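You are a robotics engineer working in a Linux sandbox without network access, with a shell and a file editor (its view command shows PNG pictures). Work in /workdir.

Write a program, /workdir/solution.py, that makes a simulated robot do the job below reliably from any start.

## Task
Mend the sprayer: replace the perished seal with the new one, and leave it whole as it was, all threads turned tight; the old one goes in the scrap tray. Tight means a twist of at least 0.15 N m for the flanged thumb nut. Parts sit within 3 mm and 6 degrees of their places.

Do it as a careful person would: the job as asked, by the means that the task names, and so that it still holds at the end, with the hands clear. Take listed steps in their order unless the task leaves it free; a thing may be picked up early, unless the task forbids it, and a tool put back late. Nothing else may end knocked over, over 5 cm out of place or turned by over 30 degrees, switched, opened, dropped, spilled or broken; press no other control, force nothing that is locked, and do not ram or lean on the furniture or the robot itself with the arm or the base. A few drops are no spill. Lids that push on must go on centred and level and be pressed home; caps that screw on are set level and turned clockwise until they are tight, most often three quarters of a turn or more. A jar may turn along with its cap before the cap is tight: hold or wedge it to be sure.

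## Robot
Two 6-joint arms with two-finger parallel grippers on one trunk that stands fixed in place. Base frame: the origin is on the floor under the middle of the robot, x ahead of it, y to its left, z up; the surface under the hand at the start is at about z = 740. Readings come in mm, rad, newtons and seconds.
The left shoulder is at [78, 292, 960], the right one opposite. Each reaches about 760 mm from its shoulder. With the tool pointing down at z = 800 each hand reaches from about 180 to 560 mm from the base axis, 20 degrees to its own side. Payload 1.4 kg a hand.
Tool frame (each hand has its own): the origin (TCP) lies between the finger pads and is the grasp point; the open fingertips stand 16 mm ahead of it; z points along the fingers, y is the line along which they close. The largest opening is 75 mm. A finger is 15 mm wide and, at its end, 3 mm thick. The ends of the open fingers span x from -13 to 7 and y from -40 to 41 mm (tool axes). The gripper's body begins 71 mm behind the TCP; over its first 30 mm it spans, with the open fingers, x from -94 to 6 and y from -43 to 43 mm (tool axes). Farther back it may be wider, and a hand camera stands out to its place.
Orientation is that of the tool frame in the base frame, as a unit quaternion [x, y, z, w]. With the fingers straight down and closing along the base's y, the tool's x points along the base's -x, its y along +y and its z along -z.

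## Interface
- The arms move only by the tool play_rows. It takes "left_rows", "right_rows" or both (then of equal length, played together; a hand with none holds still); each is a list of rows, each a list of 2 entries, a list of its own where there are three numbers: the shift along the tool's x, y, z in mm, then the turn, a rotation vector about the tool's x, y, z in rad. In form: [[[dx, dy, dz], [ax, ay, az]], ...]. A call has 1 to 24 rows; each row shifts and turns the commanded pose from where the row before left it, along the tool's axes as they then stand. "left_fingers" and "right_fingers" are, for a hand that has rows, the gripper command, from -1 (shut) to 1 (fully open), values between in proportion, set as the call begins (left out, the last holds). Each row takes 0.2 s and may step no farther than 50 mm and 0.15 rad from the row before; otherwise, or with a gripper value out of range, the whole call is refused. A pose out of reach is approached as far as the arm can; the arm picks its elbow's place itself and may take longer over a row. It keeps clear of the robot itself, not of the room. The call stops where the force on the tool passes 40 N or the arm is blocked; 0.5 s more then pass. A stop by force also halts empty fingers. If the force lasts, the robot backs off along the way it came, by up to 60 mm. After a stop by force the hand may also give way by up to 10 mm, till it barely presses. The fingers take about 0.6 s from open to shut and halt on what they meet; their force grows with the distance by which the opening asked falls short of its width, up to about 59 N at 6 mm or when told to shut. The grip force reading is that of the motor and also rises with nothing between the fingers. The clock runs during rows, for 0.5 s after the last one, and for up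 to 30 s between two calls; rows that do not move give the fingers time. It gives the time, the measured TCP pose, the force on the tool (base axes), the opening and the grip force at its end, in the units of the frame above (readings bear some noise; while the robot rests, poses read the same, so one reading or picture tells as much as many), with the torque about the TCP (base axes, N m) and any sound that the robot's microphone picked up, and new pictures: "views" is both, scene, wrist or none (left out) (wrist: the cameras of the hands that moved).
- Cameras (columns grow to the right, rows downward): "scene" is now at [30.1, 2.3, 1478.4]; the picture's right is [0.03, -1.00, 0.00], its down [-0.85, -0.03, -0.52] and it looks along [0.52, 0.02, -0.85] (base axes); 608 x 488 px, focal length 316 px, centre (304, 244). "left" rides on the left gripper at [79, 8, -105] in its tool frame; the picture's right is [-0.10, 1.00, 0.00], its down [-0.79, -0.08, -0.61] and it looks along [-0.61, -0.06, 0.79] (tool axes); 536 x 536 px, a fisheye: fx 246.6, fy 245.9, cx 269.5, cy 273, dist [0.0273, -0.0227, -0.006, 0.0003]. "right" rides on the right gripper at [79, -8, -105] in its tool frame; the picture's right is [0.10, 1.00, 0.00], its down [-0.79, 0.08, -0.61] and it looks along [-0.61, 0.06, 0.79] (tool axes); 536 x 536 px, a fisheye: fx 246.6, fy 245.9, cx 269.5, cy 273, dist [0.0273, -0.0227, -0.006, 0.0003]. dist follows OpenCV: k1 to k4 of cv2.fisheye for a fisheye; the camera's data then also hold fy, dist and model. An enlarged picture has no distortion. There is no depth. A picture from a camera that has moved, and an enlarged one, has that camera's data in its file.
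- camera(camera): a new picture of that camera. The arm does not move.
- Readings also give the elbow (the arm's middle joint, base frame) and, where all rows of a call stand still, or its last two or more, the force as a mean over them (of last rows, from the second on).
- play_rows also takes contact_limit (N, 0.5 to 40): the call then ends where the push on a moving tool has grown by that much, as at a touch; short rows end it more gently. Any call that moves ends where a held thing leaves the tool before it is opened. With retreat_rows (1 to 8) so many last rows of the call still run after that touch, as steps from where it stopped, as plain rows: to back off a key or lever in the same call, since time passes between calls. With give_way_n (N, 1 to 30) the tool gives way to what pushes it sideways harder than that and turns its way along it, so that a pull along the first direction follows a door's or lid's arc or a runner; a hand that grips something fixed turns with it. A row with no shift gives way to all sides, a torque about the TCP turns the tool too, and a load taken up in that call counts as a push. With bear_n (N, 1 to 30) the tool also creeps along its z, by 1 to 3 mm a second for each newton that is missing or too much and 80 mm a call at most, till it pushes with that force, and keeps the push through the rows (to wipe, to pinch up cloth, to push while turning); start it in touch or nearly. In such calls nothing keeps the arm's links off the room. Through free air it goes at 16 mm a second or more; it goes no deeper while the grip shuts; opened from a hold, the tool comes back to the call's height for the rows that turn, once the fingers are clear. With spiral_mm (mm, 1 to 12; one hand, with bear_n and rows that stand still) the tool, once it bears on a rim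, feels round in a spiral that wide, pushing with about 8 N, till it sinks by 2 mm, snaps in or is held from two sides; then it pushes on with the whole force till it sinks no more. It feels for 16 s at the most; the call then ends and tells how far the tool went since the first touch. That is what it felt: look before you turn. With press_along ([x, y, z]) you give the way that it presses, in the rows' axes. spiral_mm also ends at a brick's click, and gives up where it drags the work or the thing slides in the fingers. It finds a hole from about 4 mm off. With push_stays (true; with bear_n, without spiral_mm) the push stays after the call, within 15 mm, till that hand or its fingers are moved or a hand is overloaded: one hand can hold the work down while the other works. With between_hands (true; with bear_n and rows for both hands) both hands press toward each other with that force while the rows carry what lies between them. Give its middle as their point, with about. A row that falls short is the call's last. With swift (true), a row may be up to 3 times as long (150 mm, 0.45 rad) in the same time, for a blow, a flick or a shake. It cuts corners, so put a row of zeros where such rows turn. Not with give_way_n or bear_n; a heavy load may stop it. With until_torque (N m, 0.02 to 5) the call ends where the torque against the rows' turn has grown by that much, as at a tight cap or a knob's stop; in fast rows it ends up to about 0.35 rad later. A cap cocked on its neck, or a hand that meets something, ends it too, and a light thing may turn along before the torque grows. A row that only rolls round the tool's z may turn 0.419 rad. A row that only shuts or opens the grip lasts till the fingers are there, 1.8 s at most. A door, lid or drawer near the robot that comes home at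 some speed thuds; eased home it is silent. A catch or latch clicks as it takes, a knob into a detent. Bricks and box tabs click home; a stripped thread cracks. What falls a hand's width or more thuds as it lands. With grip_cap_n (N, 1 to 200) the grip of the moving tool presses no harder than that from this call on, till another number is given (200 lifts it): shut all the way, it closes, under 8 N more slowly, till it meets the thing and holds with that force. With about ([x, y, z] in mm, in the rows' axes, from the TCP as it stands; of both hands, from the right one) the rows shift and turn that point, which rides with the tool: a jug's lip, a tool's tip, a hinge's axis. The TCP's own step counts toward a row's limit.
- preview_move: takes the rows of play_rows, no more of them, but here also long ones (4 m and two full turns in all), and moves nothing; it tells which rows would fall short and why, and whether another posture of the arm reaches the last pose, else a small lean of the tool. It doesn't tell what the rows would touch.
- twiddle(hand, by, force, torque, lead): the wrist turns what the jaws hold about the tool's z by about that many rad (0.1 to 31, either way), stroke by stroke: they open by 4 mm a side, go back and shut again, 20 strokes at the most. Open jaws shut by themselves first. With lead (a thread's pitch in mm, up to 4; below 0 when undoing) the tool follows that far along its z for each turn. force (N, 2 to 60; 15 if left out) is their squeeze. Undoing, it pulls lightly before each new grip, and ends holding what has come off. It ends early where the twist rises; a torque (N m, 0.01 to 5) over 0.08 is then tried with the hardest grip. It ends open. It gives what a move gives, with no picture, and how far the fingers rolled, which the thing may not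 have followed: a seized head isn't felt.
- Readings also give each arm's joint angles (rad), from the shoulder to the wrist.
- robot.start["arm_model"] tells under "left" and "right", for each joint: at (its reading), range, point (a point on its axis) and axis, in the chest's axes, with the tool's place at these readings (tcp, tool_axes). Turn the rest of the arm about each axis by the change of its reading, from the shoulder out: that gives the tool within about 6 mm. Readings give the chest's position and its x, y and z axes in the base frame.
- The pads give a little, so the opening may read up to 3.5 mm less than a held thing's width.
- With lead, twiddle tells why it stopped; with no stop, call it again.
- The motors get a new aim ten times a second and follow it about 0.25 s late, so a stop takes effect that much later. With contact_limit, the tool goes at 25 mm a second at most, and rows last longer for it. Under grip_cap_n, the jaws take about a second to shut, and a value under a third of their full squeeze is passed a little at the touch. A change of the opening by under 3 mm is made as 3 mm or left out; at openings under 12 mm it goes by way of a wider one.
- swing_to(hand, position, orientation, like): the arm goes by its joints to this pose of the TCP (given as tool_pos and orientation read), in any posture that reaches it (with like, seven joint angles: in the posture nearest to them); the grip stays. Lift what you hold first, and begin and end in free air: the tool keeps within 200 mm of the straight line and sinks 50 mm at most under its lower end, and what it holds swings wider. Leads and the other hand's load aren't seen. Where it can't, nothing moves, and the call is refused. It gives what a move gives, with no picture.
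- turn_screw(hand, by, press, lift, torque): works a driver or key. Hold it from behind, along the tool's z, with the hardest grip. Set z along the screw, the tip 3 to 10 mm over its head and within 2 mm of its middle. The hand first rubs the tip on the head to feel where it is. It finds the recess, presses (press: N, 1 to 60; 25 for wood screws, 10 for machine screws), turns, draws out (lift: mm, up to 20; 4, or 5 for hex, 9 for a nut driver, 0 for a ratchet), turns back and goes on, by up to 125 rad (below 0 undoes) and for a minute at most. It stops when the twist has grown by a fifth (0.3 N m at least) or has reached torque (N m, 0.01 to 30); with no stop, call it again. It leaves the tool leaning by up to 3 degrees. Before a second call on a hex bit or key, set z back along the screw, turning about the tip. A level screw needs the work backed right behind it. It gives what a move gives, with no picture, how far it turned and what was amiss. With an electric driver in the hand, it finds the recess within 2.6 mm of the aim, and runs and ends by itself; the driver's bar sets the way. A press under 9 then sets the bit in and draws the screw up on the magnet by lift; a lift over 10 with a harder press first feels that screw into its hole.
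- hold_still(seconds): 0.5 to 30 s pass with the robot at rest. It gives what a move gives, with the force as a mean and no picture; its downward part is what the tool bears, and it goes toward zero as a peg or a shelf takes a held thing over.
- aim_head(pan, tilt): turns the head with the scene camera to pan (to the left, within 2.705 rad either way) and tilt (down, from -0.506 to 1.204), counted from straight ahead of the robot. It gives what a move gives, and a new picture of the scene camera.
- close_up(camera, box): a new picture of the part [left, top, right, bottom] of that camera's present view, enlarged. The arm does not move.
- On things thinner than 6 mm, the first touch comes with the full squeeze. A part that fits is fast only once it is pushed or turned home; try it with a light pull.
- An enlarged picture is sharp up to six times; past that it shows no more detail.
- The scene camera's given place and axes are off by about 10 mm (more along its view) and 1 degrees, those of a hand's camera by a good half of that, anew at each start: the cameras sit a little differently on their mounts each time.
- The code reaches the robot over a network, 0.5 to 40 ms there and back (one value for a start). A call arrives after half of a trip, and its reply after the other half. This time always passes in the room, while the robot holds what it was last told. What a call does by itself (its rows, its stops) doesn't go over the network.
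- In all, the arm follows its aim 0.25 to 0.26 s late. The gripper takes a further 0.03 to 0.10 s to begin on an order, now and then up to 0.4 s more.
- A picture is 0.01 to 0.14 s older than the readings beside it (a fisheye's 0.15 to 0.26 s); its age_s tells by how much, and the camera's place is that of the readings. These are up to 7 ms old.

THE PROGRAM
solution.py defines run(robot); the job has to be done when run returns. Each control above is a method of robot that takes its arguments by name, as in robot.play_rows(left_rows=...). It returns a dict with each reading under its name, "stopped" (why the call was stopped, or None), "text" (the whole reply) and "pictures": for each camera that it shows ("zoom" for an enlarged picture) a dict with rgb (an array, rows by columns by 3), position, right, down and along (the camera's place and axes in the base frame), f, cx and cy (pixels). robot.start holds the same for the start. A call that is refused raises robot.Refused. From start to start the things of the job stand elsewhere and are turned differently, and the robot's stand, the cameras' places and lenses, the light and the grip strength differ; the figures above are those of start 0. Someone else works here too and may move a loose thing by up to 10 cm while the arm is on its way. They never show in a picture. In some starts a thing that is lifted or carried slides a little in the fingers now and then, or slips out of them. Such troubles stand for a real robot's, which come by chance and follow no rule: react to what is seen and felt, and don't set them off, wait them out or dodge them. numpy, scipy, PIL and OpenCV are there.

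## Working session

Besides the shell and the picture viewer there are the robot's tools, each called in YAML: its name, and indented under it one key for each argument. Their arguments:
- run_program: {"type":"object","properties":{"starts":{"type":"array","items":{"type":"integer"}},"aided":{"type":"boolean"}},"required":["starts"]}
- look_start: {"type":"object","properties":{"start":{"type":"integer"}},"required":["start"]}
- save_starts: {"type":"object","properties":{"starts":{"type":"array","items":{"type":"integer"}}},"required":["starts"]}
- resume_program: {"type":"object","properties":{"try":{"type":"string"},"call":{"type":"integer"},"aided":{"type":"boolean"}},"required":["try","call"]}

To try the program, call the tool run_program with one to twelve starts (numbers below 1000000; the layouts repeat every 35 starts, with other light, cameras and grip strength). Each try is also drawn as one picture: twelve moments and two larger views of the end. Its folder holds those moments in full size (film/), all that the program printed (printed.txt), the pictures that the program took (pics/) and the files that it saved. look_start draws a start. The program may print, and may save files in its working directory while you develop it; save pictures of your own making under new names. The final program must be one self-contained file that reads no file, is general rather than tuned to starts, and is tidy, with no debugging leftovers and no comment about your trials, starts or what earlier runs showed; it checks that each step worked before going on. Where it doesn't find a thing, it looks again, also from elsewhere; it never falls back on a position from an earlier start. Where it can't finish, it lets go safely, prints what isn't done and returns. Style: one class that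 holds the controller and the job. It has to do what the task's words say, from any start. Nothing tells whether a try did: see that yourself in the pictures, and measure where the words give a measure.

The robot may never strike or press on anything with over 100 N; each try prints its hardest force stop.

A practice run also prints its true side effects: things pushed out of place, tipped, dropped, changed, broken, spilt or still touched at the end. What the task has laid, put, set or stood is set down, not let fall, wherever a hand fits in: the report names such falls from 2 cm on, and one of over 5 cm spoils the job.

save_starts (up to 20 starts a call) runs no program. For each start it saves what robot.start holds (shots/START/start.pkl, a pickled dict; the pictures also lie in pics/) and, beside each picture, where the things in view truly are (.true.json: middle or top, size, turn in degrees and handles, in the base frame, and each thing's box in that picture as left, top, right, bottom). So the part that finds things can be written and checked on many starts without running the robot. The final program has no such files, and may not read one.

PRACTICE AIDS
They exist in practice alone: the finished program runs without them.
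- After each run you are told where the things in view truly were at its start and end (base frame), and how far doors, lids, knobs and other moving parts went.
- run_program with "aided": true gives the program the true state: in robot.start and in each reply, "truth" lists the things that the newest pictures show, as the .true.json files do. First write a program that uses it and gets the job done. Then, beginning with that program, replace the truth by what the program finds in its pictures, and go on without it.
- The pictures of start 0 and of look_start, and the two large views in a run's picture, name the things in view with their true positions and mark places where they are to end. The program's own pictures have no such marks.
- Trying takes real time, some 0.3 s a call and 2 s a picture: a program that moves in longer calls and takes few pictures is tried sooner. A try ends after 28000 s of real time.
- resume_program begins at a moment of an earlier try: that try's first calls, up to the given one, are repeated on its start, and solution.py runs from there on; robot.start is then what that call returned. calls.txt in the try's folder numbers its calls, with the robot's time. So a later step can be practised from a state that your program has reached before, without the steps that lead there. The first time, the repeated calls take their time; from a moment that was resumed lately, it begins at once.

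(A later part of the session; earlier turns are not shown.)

run_program:
  starts: [127,128,129,130,131,132,133,134,135,136,137,138]

```text
start 127: the program ran to its end; ended at 821 s after 524 calls; force stops 0; side effects: none; picture: runs/037_start127/film.png
truly, at the start (base frame, mm): new seal middle [410.0, 374.0, 753.0], turned 8.0 degrees; gauze strainer middle [415.0, 111.0, 838.0], turned -90.0 degrees; spray face middle [415.0, 111.0, 854.0], turned -90.0 degrees; bumper ring middle [415.0, 111.0, 859.0], turned -90.0 degrees; flanged thumb nut middle [415.0, 111.0, 874.0], turned -90.0 degrees; perished seal middle [415.0, 111.0, 827.0], turned -90.0 degrees; scrap tray top [409.0, -150.0, 744.0], turned 81.0 degrees; yellow spares board middle [368.0, 347.0, 744.0], turned -85.0 degrees; spray valve stand middle [415.0, 90.0, 809.0], turned -90.0 degrees; scrap tray middle [409.0, -150.0, 755.0], turned -99.0 degrees
truly, at the end (base frame, mm): new seal middle [415.0, 111.0, 827.0], turned -33.0 degrees; gauze strainer middle [415.0, 111.0, 838.0], turned -90.0 degrees; spray face middle [415.0, 111.0, 854.0], turned -81.0 degrees; bumper ring middle [414.0, 112.0, 859.0], turned -82.0 degrees; flanged thumb nut middle [415.0, 111.0, 874.0], turned -179.0 degrees; perished seal middle [410.0, -153.0, 749.0], turned -116.0 degrees; scrap tray top [409.0, -151.0, 744.0], turned 81.0 degrees; yellow spares board middle [368.0, 347.0, 744.0], turned -85.0 degrees; green water glass middle [452.0, -584.0, 784.0], turned 90.0 degrees; red coffee beaker middle [452.0, -664.0, 782.0], turned 90.0 degrees; wash jet middle [502.0, 600.0, 763.0], turned 90.0 degrees; red coffee beaker middle [550.0, -584.0, 782.0], turned 90.0 degrees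; scrap tray middle [409.0, -151.0, 755.0], turned -99.0 degrees; spray valve stand middle [415.0, 90.0, 809.0], turned -90.0 degrees; drive jet middle [502.0, 660.0, 763.0], turned 90.0 degrees; wash jet middle [564.0, 600.0, 763.0], turned 90.0 degrees
The sprayer is mended and the old seal lies in the scrap tray.

start 128: the program ran to its end; ended at 986 s after 629 calls; force stops 0; side effects: none; picture: runs/037_start128/film.png
truly, at the start (base frame, mm): new seal middle [550.0, 327.0, 753.0], turned 114.0 degrees; gauze strainer middle [515.0, 111.0, 838.0], turned -90.0 degrees; spray face middle [515.0, 111.0, 854.0], turned -90.0 degrees; bumper ring middle [515.0, 111.0, 859.0], turned -90.0 degrees; flanged thumb nut middle [515.0, 111.0, 874.0], turned -90.0 degrees; perished seal middle [515.0, 111.0, 827.0], turned -90.0 degrees; scrap tray top [557.0, -137.0, 744.0], turned 78.0 degrees; scrap tray middle [557.0, -137.0, 755.0], turned -102.0 degrees; green water glass middle [552.0, -584.0, 784.0], turned 90.0 degrees; spray valve stand middle [515.0, 90.0, 809.0], turned -90.0 degrees; yellow spares board middle [529.0, 348.0, 744.0], turned -108.0 degrees; red coffee beaker middle [650.0, -584.0, 782.0], turned 90.0 degrees; red coffee beaker middle [552.0, -664.0, 782.0], turned 90.0 degrees
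truly, at the end (base frame, mm): new seal middle [515.0, 111.0, 827.0], turned 82.0 degrees; gauze strainer middle [515.0, 111.0, 838.0], turned -95.0 degrees; spray face middle [515.0, 112.0, 854.0], turned -91.0 degrees; bumper ring middle [515.0, 112.0, 859.0], turned -84.0 degrees; flanged thumb nut middle [515.0, 111.0, 874.0], turned -112.0 degrees; perished seal middle [558.0, -137.0, 749.0], turned 154.0 degrees; scrap tray top [557.0, -137.0, 744.0], turned 78.0 degrees; yellow spares board middle [529.0, 348.0, 744.0], turned -108.0 degrees; green water glass middle [552.0, -584.0, 784.0], turned 90.0 degrees; red coffee beaker middle [552.0, -664.0, 782.0], turned 90.0 degrees; wash jet middle [602.0, 600.0, 763.0], turned 90.0 degrees; spray valve stand middle [515.0, 90.0, 809.0], turned -90.0 degrees
The sprayer is mended and the old seal lies in the scrap tray.

start 129: the program ran to its end; ended at 916 s after 611 calls; force stops 0; side effects: none; picture: runs/037_start129/film.png
truly, at the start (base frame, mm): new seal middle [429.0, 389.0, 753.0], turned -76.0 degrees; gauze strainer middle [465.0, 111.0, 838.0], turned -90.0 degrees; spray face middle [465.0, 111.0, 854.0], turned -90.0 degrees; bumper ring middle [465.0, 111.0, 859.0], turned -90.0 degrees; flanged thumb nut middle [465.0, 111.0, 874.0], turned -90.0 degrees; perished seal middle [465.0, 111.0, 827.0], turned -90.0 degrees; scrap tray top [453.0, -169.0, 744.0], turned 79.0 degrees; scrap tray middle [453.0, -169.0, 755.0], turned -101.0 degrees; green water glass middle [502.0, -584.0, 784.0], turned 90.0 degrees; spray valve stand middle [465.0, 90.0, 809.0], turned -90.0 degrees; yellow spares board middle [406.0, 373.0, 744.0], turned -113.0 degrees;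 red coffee beaker middle [600.0, -584.0, 782.0], turned 90.0 degrees; red coffee beaker middle [502.0, -664.0, 782.0], turned 90.0 degrees; amber water glass middle [698.0, -584.0, 781.0], turned 90.0 degrees; white drip tray middle [600.0, -664.0, 746.0], turned -90.0 degrees
truly, at the end (base frame, mm): new seal middle [465.0, 111.0, 827.0], turned -116.0 degrees; gauze strainer middle [465.0, 111.0, 838.0], turned -91.0 degrees; spray face middle [465.0, 111.0, 854.0], turned -43.0 degrees; bumper ring middle [465.0, 111.0, 859.0], turned -89.0 degrees; flanged thumb nut middle [465.0, 111.0, 874.0], turned -75.0 degrees; perished seal middle [451.0, -170.0, 749.0], turned 154.0 degrees; scrap tray top [453.0, -169.0, 744.0], turned 79.0 degrees; yellow spares board middle [406.0, 373.0, 744.0], turned -113.0 degrees; green water glass middle [502.0, -584.0, 784.0], turned 90.0 degrees; scrap tray middle [453.0, -169.0, 755.0], turned -101.0 degrees; red coffee beaker middle [502.0, -664.0, 782.0], turned 90.0 degrees; wash jet middle [552.0, 600.0, 763.0], turned 90.0 degrees; red coffee beaker middle [600.0, -584.0, 782.0], turned 90.0 degrees; spray valve stand middle [465.0, 90.0, 809.0], turned -90.0 degrees; drive jet middle [552.0, 660.0, 763.0], turned 90.0 degrees; wash jet middle [614.0, 600.0, 763.0], turned 90.0 degrees
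The sprayer is mended and the old seal lies in the scrap tray.

start 130: the program ran to its end; ended at 832 s after 506 calls; force stops 0; side effects: none; picture: runs/037_start130/film.png
truly, at the start (base frame, mm): new seal middle [427.0, 389.0, 753.0], turned 16.0 degrees; gauze strainer middle [415.0, 161.0, 838.0], turned -90.0 degrees; spray face middle [415.0, 161.0, 854.0], turned -90.0 degrees; bumper ring middle [415.0, 161.0, 859.0], turned -90.0 degrees; flanged thumb nut middle [415.0, 161.0, 874.0], turned -90.0 degrees; perished seal middle [415.0, 161.0, 827.0], turned -90.0 degrees; scrap tray top [382.0, -150.0, 744.0], turned 117.0 degrees; scrap tray middle [382.0, -150.0, 755.0], turned -63.0 degrees; green water glass middle [452.0, -534.0, 784.0], turned 90.0 degrees; red coffee beaker middle [550.0, -534.0, 782.0], turned 90.0 degrees; spray valve stand middle [415.0, 140.0, 809.0], turned -90.0 degrees; red coffee beaker middle [452.0, -614.0, 782.0], turned 90.0 degrees; yellow spares board middle [447.0, 396.0, 744.0], turned -85.0 degrees; amber water glass middle [648.0, -534.0, 781.0], turned 90.0 degrees; white drip tray middle [550.0, -614.0, 746.0], turned -90.0 degrees
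truly, at the end (base frame, mm): new seal middle [414.0, 161.0, 827.0], turned -19.0 degrees; gauze strainer middle [414.0, 161.0, 838.0], turned -97.0 degrees; spray face middle [415.0, 162.0, 854.0], turned -73.0 degrees; bumper ring middle [414.0, 162.0, 859.0], turned -82.0 degrees; flanged thumb nut middle [415.0, 161.0, 874.0], turned 169.0 degrees; perished seal middle [385.0, -156.0, 749.0], turned -123.0 degrees; scrap tray top [381.0, -150.0, 744.0], turned 117.0 degrees; green water glass middle [452.0, -534.0, 784.0], turned 90.0 degrees; yellow spares board middle [447.0, 396.0, 744.0], turned -85.0 degrees; red coffee beaker middle [452.0, -614.0, 782.0], turned 90.0 degrees; red coffee beaker middle [550.0, -534.0, 782.0], turned 90.0 degrees; spray valve stand middle [415.0, 140.0, 809.0], turned -90.0 degrees; scrap tray middle [381.0, -150.0, 755.0], turned -63.0 degrees; wash jet middle [502.0, 650.0, 763.0], turned 90.0 degrees; white drip tray middle [550.0, -614.0, 746.0], turned -90.0 degrees; amber water glass middle [648.0, -534.0, 781.0], turned 90.0 degrees
The sprayer is mended and the old seal lies in the scrap tray.

start 131: the program ran to its end; ended at 869 s after 545 calls; force stops 0; side effects: none; picture: runs/037_start131/film.png
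truly, at the start (base frame, mm): new seal middle [416.0, 394.0, 753.0], turned -167.0 degrees; gauze strainer middle [415.0, 111.0, 838.0], turned -90.0 degrees; spray face middle [415.0, 111.0, 854.0], turned -90.0 degrees; bumper ring middle [415.0, 111.0, 859.0], turned -90.0 degrees; flanged thumb nut middle [415.0, 111.0, 874.0], turned -90.0 degrees; perished seal middle [415.0, 111.0, 827.0], turned -90.0 degrees; scrap tray top [412.0, -102.0, 744.0], turned 85.0 degrees; scrap tray middle [412.0, -102.0, 755.0], turned -95.0 degrees; yellow spares board middle [404.0, 380.0, 744.0], turned -103.0 degrees; spray valve stand middle [415.0, 90.0, 809.0], turned -90.0 degrees
truly, at the end (base frame, mm): new seal middle [414.0, 111.0, 827.0], turned 149.0 degrees; gauze strainer middle [414.0, 111.0, 838.0], turned -90.0 degrees; spray face middle [415.0, 112.0, 854.0], turned -95.0 degrees; bumper ring middle [414.0, 112.0, 859.0], turned -32.0 degrees; flanged thumb nut middle [415.0, 111.0, 874.0], turned 168.0 degrees; perished seal middle [414.0, -104.0, 749.0], turned -116.0 degrees; scrap tray top [412.0, -102.0, 744.0], turned 85.0 degrees; yellow spares board middle [404.0, 380.0, 744.0], turned -103.0 degrees; green water glass middle [452.0, -584.0, 784.0], turned 90.0 degrees; red coffee beaker middle [452.0, -664.0, 782.0], turned 90.0 degrees; wash jet middle [502.0, 600.0, 763.0], turned 90.0 degrees; red coffee beaker middle [550.0, -584.0, 782.0], turned 90.0 degrees; spray valve stand middle [415.0, 90.0, 809.0], turned -90.0 degrees; drive jet middle [502.0, 660.0, 763.0], turned 90.0 degrees; wash jet middle [564.0, 600.0, 763.0], turned 90.0 degrees; scrap tray middle [412.0, -102.0, 755.0], turned -95.0 degrees
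The sprayer is mended and the old seal lies in the scrap tray.

start 132: the program ran to its end; ended at 1048 s after 679 calls; force stops 0; side effects: none; picture: runs/037_start132/film.png
truly, at the start (base frame, mm): new seal middle [530.0, 319.0, 753.0], turned -60.0 degrees; gauze strainer middle [515.0, 61.0, 838.0], turned -90.0 degrees; spray face middle [515.0, 61.0, 854.0], turned -90.0 degrees; bumper ring middle [515.0, 61.0, 859.0], turned -90.0 degrees; flanged thumb nut middle [515.0, 61.0, 874.0], turned -90.0 degrees; perished seal middle [515.0, 61.0, 827.0], turned -90.0 degrees; scrap tray top [465.0, -169.0, 744.0], turned 100.0 degrees; yellow spares board middle [481.0, 275.0, 744.0], turned -87.0 degrees; scrap tray middle [465.0, -169.0, 755.0], turned -80.0 degrees; spray valve stand middle [515.0, 40.0, 809.0], turned -90.0 degrees
truly, at the end (base frame, mm): new seal middle [515.0, 61.0, 827.0], turned -90.0 degrees; gauze strainer middle [515.0, 61.0, 838.0], turned -92.0 degrees; spray face middle [515.0, 62.0, 854.0], turned -90.0 degrees; bumper ring middle [515.0, 63.0, 859.0], turned -87.0 degrees; flanged thumb nut middle [515.0, 61.0, 874.0], turned -164.0 degrees; perished seal middle [463.0, -173.0, 749.0], turned 131.0 degrees; scrap tray top [465.0, -169.0, 744.0], turned 100.0 degrees; yellow spares board middle [481.0, 275.0, 744.0], turned -87.0 degrees; scrap tray middle [465.0, -169.0, 755.0], turned -80.0 degrees; wash jet middle [602.0, 550.0, 763.0], turned 90.0 degrees; green water glass middle [552.0, -634.0, 784.0], turned 90.0 degrees; drive jet middle [602.0, 610.0, 763.0], turned 90.0 degrees
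The sprayer is mended and the old seal lies in the scrap tray.

start 133: the program ran to its end; ended at 937 s after 618 calls; force stops 0; side effects: none; picture: runs/037_start133/film.png
truly, at the start (base frame, mm): new seal middle [454.0, 295.0, 753.0], turned 84.0 degrees; gauze strainer middle [415.0, 111.0, 838.0], turned -90.0 degrees; spray face middle [415.0, 111.0, 854.0], turned -90.0 degrees; bumper ring middle [415.0, 111.0, 859.0], turned -90.0 degrees; flanged thumb nut middle [415.0, 111.0, 874.0], turned -90.0 degrees; perished seal middle [415.0, 111.0, 827.0], turned -90.0 degrees; scrap tray top [455.0, -149.0, 744.0], turned 67.0 degrees; scrap tray middle [455.0, -149.0, 755.0], turned -113.0 degrees; spray valve stand middle [415.0, 90.0, 809.0], turned -90.0 degrees; green water glass middle [452.0, -584.0, 784.0], turned 90.0 degrees; red coffee beaker middle [550.0, -584.0, 782.0], turned 90.0 degrees; yellow spares board middle [441.0, 345.0, 744.0], turned -73.0 degrees; red coffee beaker middle [452.0, -664.0, 782.0], turned 90.0 degrees; amber water glass middle [648.0, -584.0, 781.0], turned 90.0 degrees; white drip tray middle [550.0, -664.0, 746.0], turned -90.0 degrees
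truly, at the end (base frame, mm): new seal middle [414.0, 111.0, 827.0], turned 57.0 degrees; gauze strainer middle [414.0, 111.0, 838.0], turned -81.0 degrees; spray face middle [415.0, 112.0, 854.0], turned -90.0 degrees; bumper ring middle [415.0, 112.0, 859.0], turned -95.0 degrees; flanged thumb nut middle [415.0, 111.0, 874.0], turned -174.0 degrees; perished seal middle [453.0, -153.0, 749.0], turned 147.0 degrees; scrap tray top [455.0, -149.0, 744.0], turned 67.0 degrees; yellow spares board middle [441.0, 345.0, 744.0], turned -73.0 degrees; green water glass middle [452.0, -584.0, 784.0], turned 90.0 degrees; red coffee beaker middle [452.0, -664.0, 782.0], turned 90.0 degrees; wash jet middle [502.0, 600.0, 763.0], turned 90.0 degrees; red coffee beaker middle [550.0, -584.0, 782.0], turned 90.0 degrees; scrap tray middle [455.0, -149.0, 755.0], turned -113.0 degrees; spray valve stand middle [415.0, 90.0, 809.0], turned -90.0 degrees; drive jet middle [502.0, 660.0, 763.0], turned 90.0 degrees; wash jet middle [564.0, 600.0, 763.0], turned 90.0 degrees
The sprayer is mended and the old seal lies in the scrap tray.

start 134: the program ran to its end; ended at 1120 s after 783 calls; force stops 0; side effects: none; picture: runs/037_start134/film.png
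truly, at the start (base frame, mm): new seal middle [504.0, 278.0, 753.0], turned -146.0 degrees; gauze strainer middle [515.0, 61.0, 838.0], turned -90.0 degrees; spray face middle [515.0, 61.0, 854.0], turned -90.0 degrees; bumper ring middle [515.0, 61.0, 859.0], turned -90.0 degrees; flanged thumb nut middle [515.0, 61.0, 874.0], turned -90.0 degrees; perished seal middle [515.0, 61.0, 827.0], turned -90.0 degrees; scrap tray top [534.0, -167.0, 744.0], turned 87.0 degrees; spray valve stand middle [515.0, 40.0, 809.0], turned -90.0 degrees; yellow spares board middle [516.0, 291.0, 744.0], turned -111.0 degrees; scrap tray middle [534.0, -167.0, 755.0], turned -93.0 degrees
truly, at the end (base frame, mm): new seal middle [515.0, 61.0, 827.0], turned -168.0 degrees; gauze strainer middle [515.0, 61.0, 838.0], turned -80.0 degrees; spray face middle [515.0, 61.0, 854.0], turned -91.0 degrees; bumper ring middle [515.0, 61.0, 859.0], turned -125.0 degrees; flanged thumb nut middle [515.0, 61.0, 874.0], turned -52.0 degrees; perished seal middle [531.0, -171.0, 749.0], turned 162.0 degrees; scrap tray top [534.0, -167.0, 744.0], turned 87.0 degrees; yellow spares board middle [516.0, 291.0, 744.0], turned -111.0 degrees; green water glass middle [552.0, -634.0, 784.0], turned 90.0 degrees; wash jet middle [602.0, 550.0, 763.0], turned 90.0 degrees; scrap tray middle [534.0, -167.0, 755.0], turned -93.0 degrees
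The sprayer is mended and the old seal lies in the scrap tray.

start 135: the program ran to its end; ended at 1082 s after 695 calls; force stops 0; side effects: none; picture: runs/037_start135/film.png
truly, at the start (base frame, mm): new seal middle [492.0, 273.0, 753.0], turned -84.0 degrees; gauze strainer middle [515.0, 61.0, 838.0], turned -90.0 degrees; spray face middle [515.0, 61.0, 854.0], turned -90.0 degrees; bumper ring middle [515.0, 61.0, 859.0], turned -90.0 degrees; flanged thumb nut middle [515.0, 61.0, 874.0], turned -90.0 degrees; perished seal middle [515.0, 61.0, 827.0], turned -90.0 degrees; scrap tray top [507.0, -159.0, 744.0], turned 98.0 degrees; spray valve stand middle [515.0, 40.0, 809.0], turned -90.0 degrees; scrap tray middle [507.0, -159.0, 755.0], turned -82.0 degrees; yellow spares board middle [503.0, 321.0, 744.0], turned -110.0 degrees
truly, at the end (base frame, mm): new seal middle [515.0, 61.0, 827.0], turned -107.0 degrees; gauze strainer middle [515.0, 62.0, 838.0], turned -91.0 degrees; spray face middle [515.0, 62.0, 854.0], turned -93.0 degrees; bumper ring middle [514.0, 61.0, 859.0], turned -87.0 degrees; flanged thumb nut middle [515.0, 61.0, 874.0], turned -11.0 degrees; perished seal middle [509.0, -161.0, 749.0], turned 122.0 degrees; scrap tray top [507.0, -159.0, 744.0], turned 98.0 degrees; yellow spares board middle [503.0, 321.0, 744.0], turned -110.0 degrees; green water glass middle [552.0, -634.0, 784.0], turned 90.0 degrees; scrap tray middle [507.0, -159.0, 755.0], turned -82.0 degrees; wash jet middle [602.0, 550.0, 763.0], turned 90.0 degrees
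The sprayer is mended and the old seal lies in the scrap tray.

start 136: the program ran to its end; ended at 970 s after 672 calls; force stops 0; side effects: none; picture: runs/037_start136/film.png
truly, at the start (base frame, mm): new seal middle [390.0, 261.0, 753.0], turned 7.0 degrees; gauze strainer middle [415.0, 11.0, 838.0], turned -90.0 degrees; spray face middle [415.0, 11.0, 854.0], turned -90.0 degrees; bumper ring middle [415.0, 11.0, 859.0], turned -90.0 degrees; flanged thumb nut middle [415.0, 11.0, 874.0], turned -90.0 degrees; perished seal middle [415.0, 11.0, 827.0], turned -90.0 degrees; scrap tray top [376.0, -264.0, 744.0], turned 89.0 degrees; spray valve stand middle [415.0, -10.0, 809.0], turned -90.0 degrees; yellow spares board middle [393.0, 233.0, 744.0], turned -82.0 degrees; scrap tray middle [376.0, -264.0, 755.0], turned -91.0 degrees
truly, at the end (base frame, mm): new seal middle [414.0, 11.0, 827.0], turned -25.0 degrees; gauze strainer middle [415.0, 12.0, 838.0], turned -82.0 degrees; spray face middle [415.0, 12.0, 854.0], turned -82.0 degrees; bumper ring middle [415.0, 12.0, 859.0], turned -73.0 degrees; flanged thumb nut middle [415.0, 11.0, 874.0], turned -123.0 degrees; perished seal middle [374.0, -265.0, 749.0], turned -125.0 degrees; scrap tray top [376.0, -264.0, 744.0], turned 89.0 degrees; scrap tray middle [376.0, -264.0, 755.0], turned -91.0 degrees; yellow spares board middle [393.0, 233.0, 744.0], turned -82.0 degrees; wash jet middle [502.0, 500.0, 763.0], turned 90.0 degrees; drive jet middle [502.0, 560.0, 763.0], turned 90.0 degrees; wash jet middle [564.0, 500.0, 763.0], turned 90.0 degrees; green water glass middle [452.0, -684.0, 784.0], turned 90.0 degrees; drive jet middle [564.0, 560.0, 763.0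], turned 90.0 degrees; blue jet board middle [595.0, 530.0, 749.0], turned -90.0 degrees; wash jet middle [626.0, 500.0, 763.0], turned 90.0 degrees
The sprayer is mended and the old seal lies in the scrap tray.

start 137: the program ran to its end; ended at 960 s after 618 calls; force stops 0; side effects: none; picture: runs/037_start137/film.png
truly, at the start (base frame, mm): new seal middle [512.0, 438.0, 753.0], turned 160.0 degrees; gauze strainer middle [465.0, 161.0, 838.0], turned -90.0 degrees; spray face middle [465.0, 161.0, 854.0], turned -90.0 degrees; bumper ring middle [465.0, 161.0, 859.0], turned -90.0 degrees; flanged thumb nut middle [465.0, 161.0, 874.0], turned -90.0 degrees; perished seal middle [465.0, 161.0, 827.0], turned -90.0 degrees; scrap tray top [436.0, -153.0, 744.0], turned 92.0 degrees; scrap tray middle [436.0, -153.0, 755.0], turned -88.0 degrees; green water glass middle [502.0, -534.0, 784.0], turned 90.0 degrees; spray valve stand middle [465.0, 140.0, 809.0], turned -90.0 degrees; red coffee beaker middle [600.0, -534.0, 782.0], turned 90.0 degrees; red coffee beaker middle [502.0, -614.0, 782.0], turned 90.0 degrees; yellow spares board middle [485.0, 422.0, 744.0], turned -96.0 degrees; amber water glass middle [698.0, -534.0, 781.0], turned 90.0 degrees; white drip tray middle [600.0, -614.0, 746.0], turned -90.0 degrees
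truly, at the end (base frame, mm): new seal middle [464.0, 161.0, 827.0], turned 122.0 degrees; gauze strainer middle [464.0, 161.0, 838.0], turned -92.0 degrees; spray face middle [464.0, 161.0, 854.0], turned -94.0 degrees; bumper ring middle [464.0, 162.0, 859.0], turned -92.0 degrees; flanged thumb nut middle [465.0, 161.0, 874.0], turned 166.0 degrees; perished seal middle [437.0, -157.0, 749.0], turned 162.0 degrees; scrap tray top [436.0, -153.0, 744.0], turned 92.0 degrees; green water glass middle [502.0, -534.0, 784.0], turned 90.0 degrees; yellow spares board middle [485.0, 422.0, 744.0], turned -96.0 degrees; red coffee beaker middle [502.0, -614.0, 782.0], turned 90.0 degrees; scrap tray middle [436.0, -153.0, 755.0], turned -88.0 degrees; spray valve stand middle [465.0, 140.0, 809.0], turned -90.0 degrees; red coffee beaker middle [600.0, -534.0, 782.0], turned 90.0 degrees; wash jet middle [552.0, 650.0, 763.0], turned 90.0 degrees
The sprayer is mended and the old seal lies in the scrap tray.

start 138: the program ran to its end; ended at 1015 s after 669 calls; force stops 0; side effects: none; picture: runs/037_start138/film.png
truly, at the start (base frame, mm): new seal middle [478.0, 258.0, 753.0], turned 92.0 degrees; gauze strainer middle [515.0, 61.0, 838.0], turned -90.0 degrees; spray face middle [515.0, 61.0, 854.0], turned -90.0 degrees; bumper ring middle [515.0, 61.0, 859.0], turned -90.0 degrees; flanged thumb nut middle [515.0, 61.0, 874.0], turned -90.0 degrees; perished seal middle [515.0, 61.0, 827.0], turned -90.0 degrees; scrap tray top [538.0, -174.0, 744.0], turned 69.0 degrees; spray valve stand middle [515.0, 40.0, 809.0], turned -90.0 degrees; yellow spares board middle [513.0, 314.0, 744.0], turned -102.0 degrees; scrap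 tray middle [538.0, -174.0, 755.0], turned -111.0 degrees
truly, at the end (base frame, mm): new seal middle [515.0, 61.0, 827.0], turned 71.0 degrees; gauze strainer middle [515.0, 61.0, 838.0], turned -90.0 degrees; spray face middle [516.0, 61.0, 854.0], turned -89.0 degrees; bumper ring middle [515.0, 62.0, 859.0], turned -86.0 degrees; flanged thumb nut middle [515.0, 61.0, 874.0], turned -90.0 degrees; perished seal middle [536.0, -176.0, 749.0], turned 171.0 degrees; scrap tray top [538.0, -174.0, 744.0], turned 69.0 degrees; yellow spares board middle [513.0, 314.0, 744.0], turned -102.0 degrees; green water glass middle [552.0, -634.0, 784.0], turned 90.0 degrees; wash jet middle [602.0, 550.0, 763.0], turned 90.0 degrees; scrap tray middle [538.0, -174.0, 755.0], turned -111.0 degrees; drive jet middle [602.0, 610.0, 763.0], turned 90.0 degrees
The sprayer is mended and the old seal lies in the scrap tray.
```

```bash
cd /workdir && rm -rf src_037 && cp -r src src_037; for d in runs/037_*; do echo "== $d: thread_on calls: $(grep -a 'thread_on ->' $d/dbg.txt | sed -E 's/\[([0-9]+)-([0-9]+).*-> (.).*/\2-\1 \3/' | while read a b; do echo -n "$(($a))$b "; done) | seated $(grep -a 'seated' $d/dbg.txt | sed -E 's/.*-> (.).*/\1/' | tr -d '\n') | locate $(grep -ac LOCATE $d/dbg.txt) | sound $(grep -ac SOUND $d/dbg.txt) | stopped: $(grep -a STOPPED $d/dbg.txt | sed -E 's/.*play_rows //' | cut -c1-40| sort | uniq -c | tr '\n' ';')"; done; cat runs/037_start127/printed.txt; ls runs/037_start127 | head -30
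```

```text
== runs/037_start127: thread_on calls: 17T 19T 11T 19T 15T  | seated TTTTT | locate 0 | sound 0 | stopped:       1 stopped in row 16 (left hand): the torqu;
== runs/037_start128: thread_on calls: 14T 34T 17T 54T 17T  | seated TTTTT | locate 0 | sound 0 | stopped:       1 stopped in row 6 (left hand): the torque;
== runs/037_start129: thread_on calls: 19T 14T 13T 15T 18T  | seated TTTTT | locate 0 | sound 0 | stopped:       1 stopped in row 14 (left hand): the torqu;      1 stopped in row 3 (left hand): the held t;
== runs/037_start130: thread_on calls: 18T 11T 12T 12T 12T  | seated TTTTT | locate 1 | sound 1 | stopped:       1 stopped in row 13 (left hand): the held ;      1 stopped in row 18 (left hand): the torqu;
== runs/037_start131: thread_on calls: 27T 18T 14T 33T 17T  | seated TTTTT | locate 1 | sound 1 | stopped:       1 stopped in row 11 (left hand): the held ;      1 stopped in row 22 (left hand): the torqu;
== runs/037_start132: thread_on calls: 19T 14T 13T 50T 15T  | seated TTTTT | locate 0 | sound 0 | stopped:       1 stopped in row 11 (left hand): the torqu;
== runs/037_start133: thread_on calls: 18T 13T 11T 18T 31T  | seated TTTTT | locate 0 | sound 0 | stopped:       1 stopped in row 2 (left hand): the held t;      1 stopped in row 24 (left hand): the torqu;
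== runs/037_start134: thread_on calls: 16T 12T 42T 96T 14T  | seated TTTTT | locate 0 | sound 0 | stopped:       1 stopped in row 8 (left hand): the torque;
== runs/037_start135: thread_on calls: 12T 13T 18T 13T 19T  | seated TTTTT | locate 0 | sound 0 | stopped:       1 stopped in row 10 (left hand): the torqu;      1 stopped in row 4 (left hand): the torque;
== runs/037_start136: thread_on calls: 19T 38T 19T 19T 64T  | seated TTTTT | locate 0 | sound 0 | stopped:       1 stopped in row 22 (left hand): the torqu;
== runs/037_start137: thread_on calls: 17T 16T 13T 27T 15T  | seated TTTTT | locate 0 | sound 0 | stopped:       1 stopped in row 14 (left hand): the torqu;
== runs/037_start138: thread_on calls: 18T 12T 24T 57T 31T  | seated TTTTT | locate 0 | sound 0 | stopped:       1 stopped in row 17 (left hand): the torqu;
The sprayer is mended and the old seal lies in the scrap tray.
calls.txt
dbg.txt
film
film.png
k
pics
printed.txt
solution.py
st0014_remove.pkl
st0034_unscrew.pkl
st0133_remove.pkl
st0156_remove.pkl
st0186_remove.pkl
st0211_remove.pkl
st0223_scrap.pkl
st0236_mount_part.pkl
st0279_mount_part.pkl
st0325_mount_part.pkl
st0361_mount_part.pkl
st0402_mount_part.pkl
st0434_screw_on.pkl
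state.pkl
```

View /workdir/runs/037_start134/film.png

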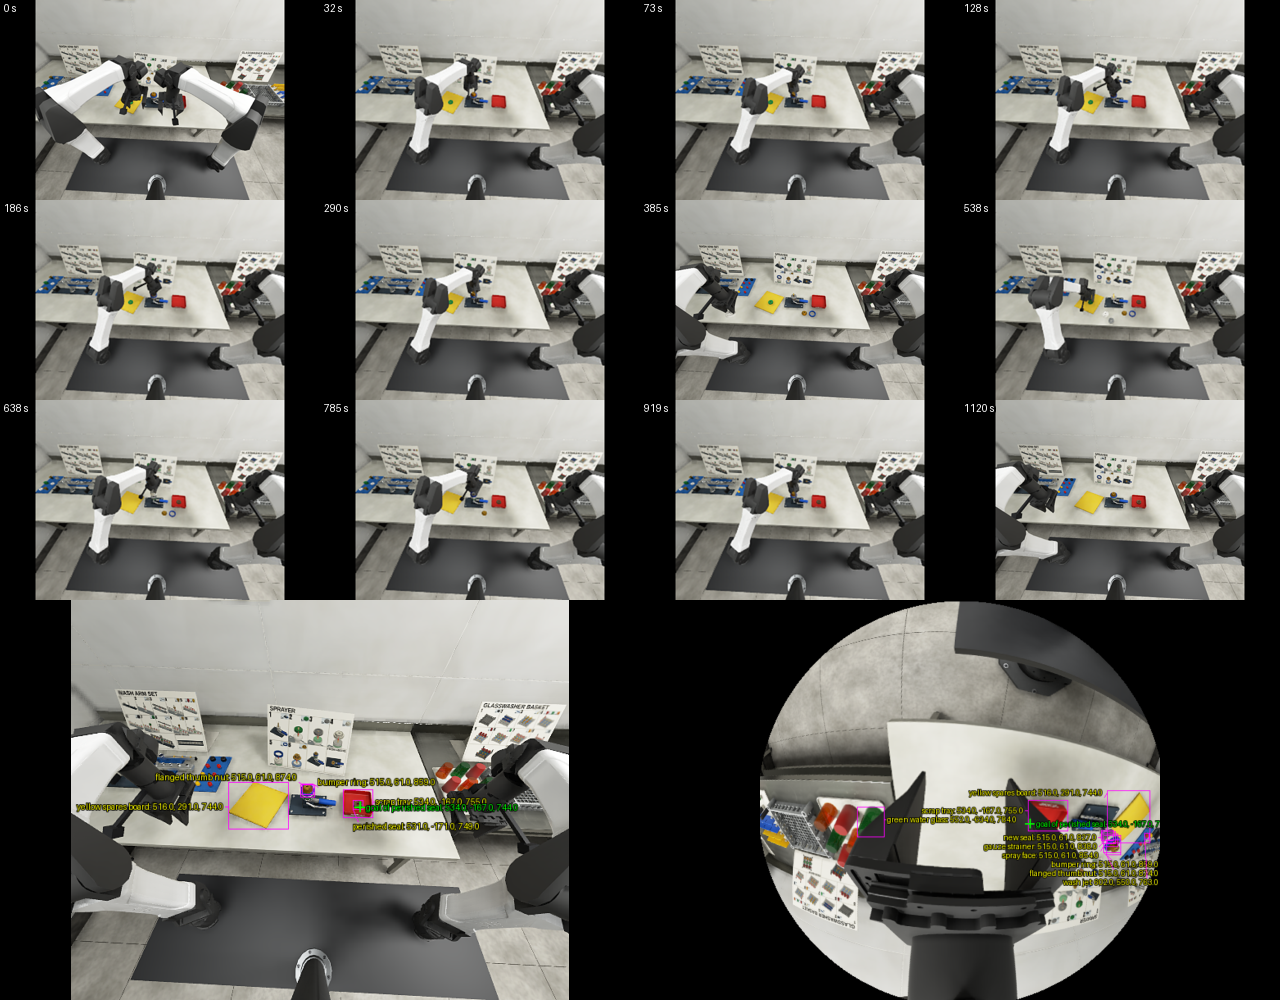

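```bash
cd /workdir && for s in 130 131; do grep -a -B6 -A12 'SOUND' runs/037_start$s/dbg.txt | cut -c1-200; echo; done; for s in 129 133; do grep -a -B3 -A4 'held t' runs/037_start$s/dbg.txt | cut -c1-220; echo; done
```

```text
   [136] stand l True n13 q0.89 [-3.07 -2.76  1.02 -0.01  0.03 -0.03] trim [-0.98 -0.53  0.33]
[131-136 t260.3] sight_on_stem ring -> [-0.1, 0.0, 114.1]
[143 t277.2] fingers 0 25 l [ -0.9    0.67 121.43] lag [ 0. -5.  1. -9. -0. -1.] F [0.6, -0.9, -0.1] T [-0.02, -0.01, 0.03] w 57.0 22.4
   [146] fit ring q0.70 (array([  7.58,  -2.9 , 146.78]), array([-5.95,  1.6 ])) guess [ -1.01   0.52 154.21] 
[143-146 t278.7] lift_off ring 106.07 . -> True
  STOPPED 151 play_rows stopped in row 13 (left hand): the held thing left the tool; the commanded pose is now the measured one
  SOUND 151 ['heard: thud']
[153 t285.3] LOCATE ring l [ -47.98 -171.43  185.12] lag [ 0.  0.  0.  0.  1. -0.] F [0.0, -0.2, -0.3] T [0.0, 0.0, -0.02] w 74.5 0.1
    
[155-155 t285.3] spot . ring [-47.7, -172.25, 4.0] . -> [-34.1, -149.0, 4.0]
   located False [ -34.08 -148.98    4.  ] 
state st0155_remove.pkl at call 155
[155-155 t285.3] remove ring -> True
state st0155_remove.pkl at call 155
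choose left 0.18 [-1.97  1.23] -0.37 stem [430.69 166.52 740.  ]
   [160] fit face q0.83 (array([ -0.39,   0.29, 103.92]), array([0.24, 0.16])) guess [  0.   0. 104.] 
   [160] stand l True n25 q0.87 [ 0.08 -0.56  0.22  0.05 -0.08  0.01] trim [-0.9  -0.93  0.46]
[155-160 t291.6] sight_on_stem face -> [-0.0, 0.1, 104.1]
[163 t308.5] fingers 0 18 l [ -0.95  -0.26 132.74] lag [-1.  7.  5. -1.  6. -3.] F [-0.4, -0.1, 0.4] T [0.05, -0.02, -0.04] w 38.8 14.8

   [129] stand l True n13 q0.85 [-4.06 -1.77  1.25 -0.01 -0.01 -0.02] trim [-0.92  0.09  0.2 ]
[124-129 t271.1] sight_on_stem ring -> [0.0, -0.0, 113.9]
[135 t287.2] fingers 0 25 l [ -1.31   0.49 120.8 ] lag [  5.  -4.  25. -22.   8.   6.] F [1.7, -0.8, 2.8] T [0.01, 0.05, 0.03] w 57.0 20.8
   [138] fit ring q0.86 (array([  0.6 ,  -0.42, 158.03]), array([0.09, 0.74])) guess [  0.17   0.06 156.61] 
[135-138 t289.6] lift_off ring 105.89 . -> True
  STOPPED 145 play_rows stopped in row 11 (left hand): the held thing left the tool; the commanded pose is now the measured one
  SOUND 145 ['heard: thud']
[146 t295.6] LOCATE ring l [-135.7  -133.93  171.45] lag [ 1.  1. -1.  1. -0. -0.] F [-0.1, -0.5, 0.2] T [0.0, 0.04, -0.01] w 74.6 0.0
    
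[148-148 t295.6] spot . ring [-135.06, -135.94, 4.0] . -> [-154.7, -106.6, 4.0]
   located False [-154.68 -106.62    4.  ] 
state st0148_remove.pkl at call 148
[148-148 t295.6] remove ring -> True
state st0148_remove.pkl at call 148
choose left 0.18 [-2.09  1.11] -0.49 stem [386.38 107.26 740.  ]
   [153] fit face q0.83 (array([ -0.73,  -0.24, 104.58]), array([-0.22,  0.09])) guess [  0.   0. 104.] 
   [153] stand l True n1 q0.78 [ 1.1   0.08 -0.39  0.03  0.05  0.  ] trim [-0.07  0.08 -0.11]
[148-153 t302.4] sight_on_stem face -> [-0.2, 0.2, 104.2]
[160 t311.4] fingers 0 18 l [ -1.83   0.32 134.35] lag [-1.  2. -2. -5. -2.  1.] F [-1.2, -0.1, -0.7] T [-0.07, 0.0, 0.0] w 39.1 16.0

   [174] fit face q0.86 (array([ -1.45,   0.19, 103.18]), array([0.33, 0.11])) guess [  0.   0. 104.] 
   [174] stand l True n1 q0.78 [ 1.35 -0.34  0.97  0.04 -0.03 -0.  ] trim [ 0.4  -0.37  0.63]
[169-174 t321.9] sight_on_stem face -> [-0.2, 0.1, 104.1]
  STOPPED 181 play_rows stopped in row 3 (left hand): the held thing left the tool; the commanded pose is now the measured one
[182 t331.2] fingers 0 18 l [ -2.18   0.55 133.29] lag [-1. -0. -0.  0. -0. -0.] F [0.2, 0.5, 0.3] T [-0.01, 0.02, 0.0] w 38.4 15.2
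   [185] fit face q0.89 (array([  2.09,   0.01, 154.57]), array([0.13, 0.07])) guess [  1.7    1.09 153.47] 
[182-185 t333.8] lift_off face 104.14 . -> True
[190-194 t343.8] lower left . . -> 2.4

   [170] fit face q0.89 (array([ -0.85,   0.57, 103.13]), array([0.05, 0.1 ])) guess [  0.   0. 104.] 
   [170] stand l True n1 q0.81 [ 1.11 -0.84  0.9   0.03  0.02 -0.  ] trim [ 0.2  -0.52  0.6 ]
[165-170 t302.7] sight_on_stem face -> [-0.1, 0.1, 104.0]
  STOPPED 174 play_rows stopped in row 2 (left hand): the held thing left the tool; the commanded pose is now the measured one
[175 t309.9] fingers 0 18 l [ -2.54  -0.19 132.94] lag [ 1.  1. -2.  2.  2. -0.] F [-0.3, 0.7, 0.8] T [0.02, 0.0, 0.01] w 39.3 14.3
   [178] fit face q0.86 (array([  1.54,  -0.8 , 154.94]), array([-0.34,  0.33])) guess [  0.79   1.04 153.86] 
[175-178 t312.4] lift_off face 104.04 . -> True
[183-187 t322.3] lower left . . -> 1.9
```

```bash
cd /workdir && awk '/mount_part face/{f=1} f{print} /mount_part ring/{f=0}' runs/037_start134/dbg.txt | cut -c1-200; head -3 runs/037_start134/calls.txt | cut -c1-400
```

```text
[442-508 t677.9] mount_part face -> True
state st0508_mount_part.pkl at call 508
choose left 0.45 [-1.27  0.33] -0.47 stem [535.45  75.6  740.  ]
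   [514] fit ring q0.98 (array([-108.2 , -170.46,    1.28]), array([0.09, 0.55])) guess [-111.09 -171.29    4.12] 
[519 t692.6] fingers 0 25 l [-111.11 -166.93   20.62] lag [ 1. -3. -3. -3.  1. -0.] F [-1.1, 0.7, -0.3] T [-0.01, 0.0, 0.02] w 32.1 23.2
   [522] fit ring q0.90 (array([-108.2 , -170.26,   23.96]), array([0.18, 0.05])) guess [-107.01 -171.06   23.01] 
[508-522 t694.3] take_lying left ring 0.45 . -> True
[508-522 t694.3] fetch ring left 0.45 -> None
   [526] fit ring q0.89 (array([ -1.47,   1.8 , 158.04]), array([ 0.51, -0.27])) guess [ -1.11   1.28 157.99] 
   [526] stand l True n1 q0.80 [ 0.47 -0.76  0.25  0.   -0.01 -0.01] trim [-0.72 -1.17  0.05]
   [532] fit ring q0.88 (array([  0.62,  -0.94, 126.71]), array([0.08, 0.18])) guess [  0.16  -0.31 126.64] 
   [532] stand l True n1 q0.79 [-0.2   1.47 -0.41  0.05  0.09 -0.01] trim [-0.54  0.16 -0.24]
   [547] fit ring q0.88 (array([  0.1 ,   0.86, 124.79]), array([0.17, 0.25])) guess [  0.3    0.69 128.32] 
   [547] stand l True n25 q0.90 [-0.22  0.36 -0.53  0.02 -0.02  0.01] trim [-0.65  0.39 -0.69]
   [571] fit ring q0.88 (array([ -0.77,   2.08, 129.1 ]), array([ 0.24, -0.22])) guess [ -0.66   2.32 129.52] 
   [571] stand l True n25 q0.89 [-1.14 -0.73 -0.88 -0.    0.03 -0.  ] trim [-1.43 -0.26 -1.41]
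   [585] fit ring q0.91 (array([ -1.12,  -1.6 , 129.53]), array([ 0.06, -0.04])) guess [ -0.79  -1.95 129.89] 
   [585] stand l True n13 q0.82 [ 1.49  1.    2.5   0.   -0.09  0.02] trim [-0.46  0.62  0.67]
   [610] fit ring q0.90 (array([ -2.28,   1.98, 129.08]), array([ 0.87, -0.77])) guess [ -2.37   1.34 128.45] 
   [610] stand l True n25 q0.89 [-0.2   0.41  0.39 -0.05 -0.01 -0.01] trim [-0.54  0.93  1.  ]
[522-618 t820.4] thread_on -> True
[618-621 t823.2] lower left . -> 1.3
[522-621 t823.2] put_on ring -> None
   [625] fit ring q0.94 (array([  1.64,   0.16, 115.76]), array([-0.15,  0.19])) guess [  0.   0. 114.] 
   [625] stand l True n1 q0.81 [-1.43 -0.34 -1.82 -0.03 -0.05  0.01] trim [-1.52  0.22 -0.52]
[621-625 t825.6] sight_on_stem ring -> [0.1, -0.0, 113.9]
[621-625 t825.6] seated ring -> True
[508-625 t825.6] mount_part ring -> True
1 0.1 s preview_move
2 4.2 s play_rows
3 4.2 s preview_move
```

```bash
cd /workdir && for d in runs/023_* runs/024_* runs/025_* runs/026_* runs/027_* runs/032_* runs/037_*; do grep -a -H -A1 'SOUND' $d/dbg.txt | cut -c1-170; done; echo; for d in runs/027_* runs/032_* runs/034_* runs/037_*; do echo "$d $(grep -a -B1 'lift_off ring' $d/dbg.txt | head -1 | cut -c1-150)"; done
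```

```text
runs/027_start102/dbg.txt:  SOUND 137 ['heard: thud']
runs/027_start102/dbg.txt-[139 t269.3] LOCATE nut l [-110.15   21.03  182.27] lag [ 2. -1.  1. -1.  2.  1.] F [0.5, 0.8, 0.8] T [-0.02, 0.01, 0.02] w 45.1 0.1
runs/027_start77/dbg.txt:  SOUND 194 ['heard: thud']
runs/027_start77/dbg.txt-[196 t421.9] LOCATE nut r [-109.6    81.06  170.87] lag [  2. -22.  -5.   4.   2.   3.] F [-1.1, -0.9, -0.5] T [0.03, -0.02, -0.03] w 44.6 0.3
runs/037_start130/dbg.txt:  SOUND 151 ['heard: thud']
runs/037_start130/dbg.txt-[153 t285.3] LOCATE ring l [ -47.98 -171.43  185.12] lag [ 0.  0.  0.  0.  1. -0.] F [0.0, -0.2, -0.3] T [0.0, 0.0, -0.02] w 74.5 0.1
runs/037_start131/dbg.txt:  SOUND 145 ['heard: thud']
runs/037_start131/dbg.txt-[146 t295.6] LOCATE ring l [-135.7  -133.93  171.45] lag [ 1.  1. -1.  1. -0. -0.] F [-0.1, -0.5, 0.2] T [0.0, 0.04, -0.01] w 74.6 0.0

runs/027_start102    [171] fit ring q0.77 (array([  5.26,  -2.72, 148.66]), array([-3.13, -1.14])) guess [ -0.57  -0.12 154.98] true [0.0, 0.0, 114.0] tilt 0 yaw -90.0
runs/027_start36    [153] fit ring q0.89 (array([  1.01,   0.51, 159.02]), array([-1.57, -1.1 ])) guess [  0.62   0.52 157.96] true [0.0, 0.0, 158.0] tilt 1 yaw -92.0
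runs/027_start39    [141] fit ring q0.85 (array([  1.93,  -0.87, 151.49]), array([-0.66,  1.16])) guess [ -0.95   1.29 154.35] true [0.0, 2.0, 153.0] tilt 0 yaw -90.0
runs/027_start42    [148] fit ring q0.90 (array([  1.97,   0.31, 159.42]), array([-1.09,  1.08])) guess [  2.58   0.42 158.69] true [2.0, 1.0, 158.0] tilt 1 yaw -90.0
runs/027_start48    [151] fit ring q0.88 (array([  1.42,  -2.5 , 158.06]), array([-0.64,  0.16])) guess [  1.18  -2.4  159.25] true [3.0, 0.0, 158.0] tilt 1 yaw -90.0
runs/027_start58    [140] fit ring q0.89 (array([  1.86,  -0.45, 156.11]), array([-0.97,  0.79])) guess [  0.92  -0.02 158.79] true [0.0, 0.0, 156.0] tilt 0 yaw -90.0
runs/027_start70    [165] fit ring q0.90 (array([ -0.37,   0.2 , 156.58]), array([ 0.29, -0.22])) guess [  0.31  -0.29 156.2 ] true [0.0, 0.0, 156.0] tilt 0 yaw -89.0
runs/027_start75    [143] fit ring q0.92 (array([ -0.28,  -1.41, 164.88]), array([-0.65, -0.44])) guess [  0.64  -0.73 161.57] true [0.0, -1.0, 162.0] tilt 1 yaw -90.0
runs/027_start77    [213] fit ring q0.91 (array([  1.44,   0.5 , 158.94]), array([-0.81, -0.07])) guess [  1.76  -0.14 158.38] true [0.0, 1.0, 157.0] tilt 1 yaw -91.0
runs/027_start80    [152] fit ring q0.71 (array([  5.18,  -3.1 , 153.9 ]), array([-1.86, -0.04])) guess [ -0.06  -0.48 155.08] true [0.0, 0.0, 155.0] tilt 0 yaw -90.0
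runs/027_start84    [145] fit ring q0.88 (array([  1.25,  -1.05, 159.54]), array([-0.12, -0.54])) guess [  0.92  -0.26 155.51] true [1.0, -1.0, 157.0] tilt 0 yaw -88.0
runs/027_start93    [134] fit ring q0.88 (array([ -2.84,   1.7 , 154.67]), array([ 0.47, -0.3 ])) guess [ -1.17   0.78 154.88] true [-2.0, 1.0, 154.0] tilt 1 yaw -90.0
runs/032_start105    [168] fit ring q0.88 (array([ -0.89,   1.17, 158.27]), array([0.76, 0.34])) guess [ -0.61   0.82 155.88] 
runs/032_start106    [164] fit ring q0.91 (array([  0.2 ,  -0.73, 156.55]), array([-0.85, -1.77])) guess [  1.3   -0.41 154.3 ] 
runs/032_start107    [170] fit ring q0.85 (array([  1.28,  -0.32, 159.93]), array([-0.12,  0.36])) guess [  1.82  -0.13 159.25] 
runs/032_start108    [157] fit ring q0.77 (array([  4.33,  -3.49, 151.27]), array([-2.58,  0.86])) guess [ -0.02   0.45 153.62] 
runs/032_start109    [146] fit ring q0.88 (array([  0.81,  -1.71, 154.14]), array([-1.24,  0.37])) guess [ -0.26   0.17 155.75] 
runs/032_start110    [137] fit ring q0.91 (array([ -0.74,  -1.87, 162.36]), array([-0.27, -0.12])) guess [  1.37   0.07 161.  ] 
runs/032_start111    [164] fit ring q0.89 (array([  0.37,   0.2 , 154.18]), array([-0.  , -0.76])) guess [  0.83  -1.08 154.66] 
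runs/032_start112    [166] fit ring q0.93 (array([ -0.32,   0.76, 157.69]), array([-0.87, -0.03])) guess [ -1.13  -0.72 158.01] 
runs/032_start113    [196] fit ring q0.89 (array([  0.6 ,   0.78, 158.92]), array([-0.04,  0.71])) guess [  0.16   1.37 157.31] 
runs/032_start114    [139] fit ring q0.88 (array([ -0.54,   0.52, 156.58]), array([0.64, 0.08])) guess [ -0.79   0.11 154.5 ] 
runs/032_start115    [160] fit ring q0.88 (array([ -0.05,   1.48, 156.8 ]), array([ 0.21, -0.46])) guess [  0.42   0.39 154.34] 
runs/032_start116    [146] fit ring q0.91 (array([  0.52,  -0.31, 156.47]), array([-0.93, -0.16])) guess [ -0.85   0.69 154.39] 
runs/034_start117    [150] fit ring q0.87 (array([ -1.05,  -0.72, 154.34]), array([-0.61, -0.25])) guess [ -1.53  -0.04 156.34] true [-1.0, 1.0, 154.0] tilt 0 yaw -91.0
runs/034_start118    [177] fit ring q0.88 (array([  3.27,  -2.52, 164.54]), array([-1.17,  0.34])) guess [  3.69  -2.44 162.78] true [3.0, -1.0, 163.0] tilt 1 yaw -90.0
runs/034_start119    [135] fit ring q0.89 (array([  0.67,  -0.57, 155.33]), array([-0.42, -1.1 ])) guess [  0.43  -0.39 155.43] true [0.0, -1.0, 155.0] tilt 1 yaw -89.0
runs/034_start120    [145] fit ring q0.77 (array([  2.17,  -2.12, 149.39]), array([-0.94,  2.02])) guess [ -1.57  -0.92 151.67] true [-1.0, 2.0, 151.0] tilt 0 yaw -89.0
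runs/034_start121    [155] fit ring q0.92 (array([ -0.13,  -0.28, 156.07]), array([-0.48, -0.59])) guess [ -0.4    0.5  154.08] true [0.0, 1.0, 154.0] tilt 1 yaw -90.0
runs/034_start122    [159] fit ring q0.91 (array([  1.94,   0.86, 157.71]), array([-1.21, -0.5 ])) guess [ -0.61   0.78 155.66] true [0.0, 1.0, 158.0] tilt 1 yaw -90.0
runs/034_start123 
runs/034_start124    [153] fit ring q0.84 (array([  3.18,  -2.52, 156.78]), array([-1.79, -0.69])) guess [  1.68  -1.32 156.3 ] true [2.0, -1.0, 156.0] tilt 0 yaw -91.0
runs/034_start125    [165] fit ring q0.80 (array([  0.79,   0.74, 162.37]), array([-1.24, -2.48])) guess [  2.53  -0.16 159.43] true [1.0, 0.0, 161.0] tilt 1 yaw -89.0
runs/034_start126    [169] fit ring q0.92 (array([ -1.41,   0.35, 158.07]), array([0.04, 0.51])) guess [ -0.66   0.52 156.93] true [-1.0, 0.0, 156.0] tilt 0 yaw -89.0
runs/034_start145    [143] fit ring q0.90 (array([ -0.74,   3.37, 167.55]), array([-1.26,  1.18])) guess [  2.42   2.51 163.27] true [2.0, 2.0, 165.0] tilt 1 yaw -90.0
runs/034_start148    [168] fit ring q0.88 (array([  0.16,   0.76, 159.18]), array([-0.52,  0.41])) guess [ -0.02  -1.   157.49] true [1.0, 0.0, 159.0] tilt 0 yaw -89.0
runs/037_start127    [144] fit ring q0.86 (array([  0.65,  -1.63, 157.88]), array([-0.46,  0.55])) guess [ -1.04   0.46 154.54] 
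runs/037_start128    [140] fit ring q0.90 (array([  0.8 ,  -0.16, 157.91]), array([-0.24,  0.68])) guess [  0.77  -1.11 161.7 ] 
runs/037_start129    [155] fit ring q0.73 (array([  3.57,  -2.21, 151.26]), array([-2.87,  2.33])) guess [ -1.32   0.21 154.8 ] 
runs/037_start130    [146] fit ring q0.70 (array([  7.58,  -2.9 , 146.78]), array([-5.95,  1.6 ])) guess [ -1.01   0.52 154.21] 
runs/037_start131    [138] fit ring q0.86 (array([  0.6 ,  -0.42, 158.03]), array([0.09, 0.74])) guess [  0.17   0.06 156.61] 
runs/037_start132    [187] fit ring q0.86 (array([  0.51,  -0.87, 159.22]), array([0.34, 0.75])) guess [  1.96  -0.63 157.79] 
runs/037_start133    [152] fit ring q0.91 (array([ -0.08,   0.1 , 161.62]), array([-0.01,  0.29])) guess [ -0.44  -0.41 159.06] 
runs/037_start134    [212] fit ring q0.80 (array([ -0.22,  -0.26, 162.07]), array([0.09, 0.82])) guess [  0.09  -0.18 158.31] 
runs/037_start135    [226] fit ring q0.70 (array([  8.03,  -3.92, 157.71]), array([-2.48,  1.21])) guess [  2.41  -0.83 161.54] 
runs/037_start136    [167] fit ring q0.84 (array([  4.29,  -2.82, 153.32]), array([-1.75,  1.42])) guess [  1.57  -1.01 154.43] 
runs/037_start137    [157] fit ring q0.85 (array([  0.43,  -1.56, 158.16]), array([-0.35, -0.71])) guess [  0.45  -0.95 154.56] 
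runs/037_start138    [160] fit ring q0.80 (array([  1.89,  -3.35, 158.69]), array([-0.97,  0.51])) guess [  0.61  -1.02 158.36] 
```

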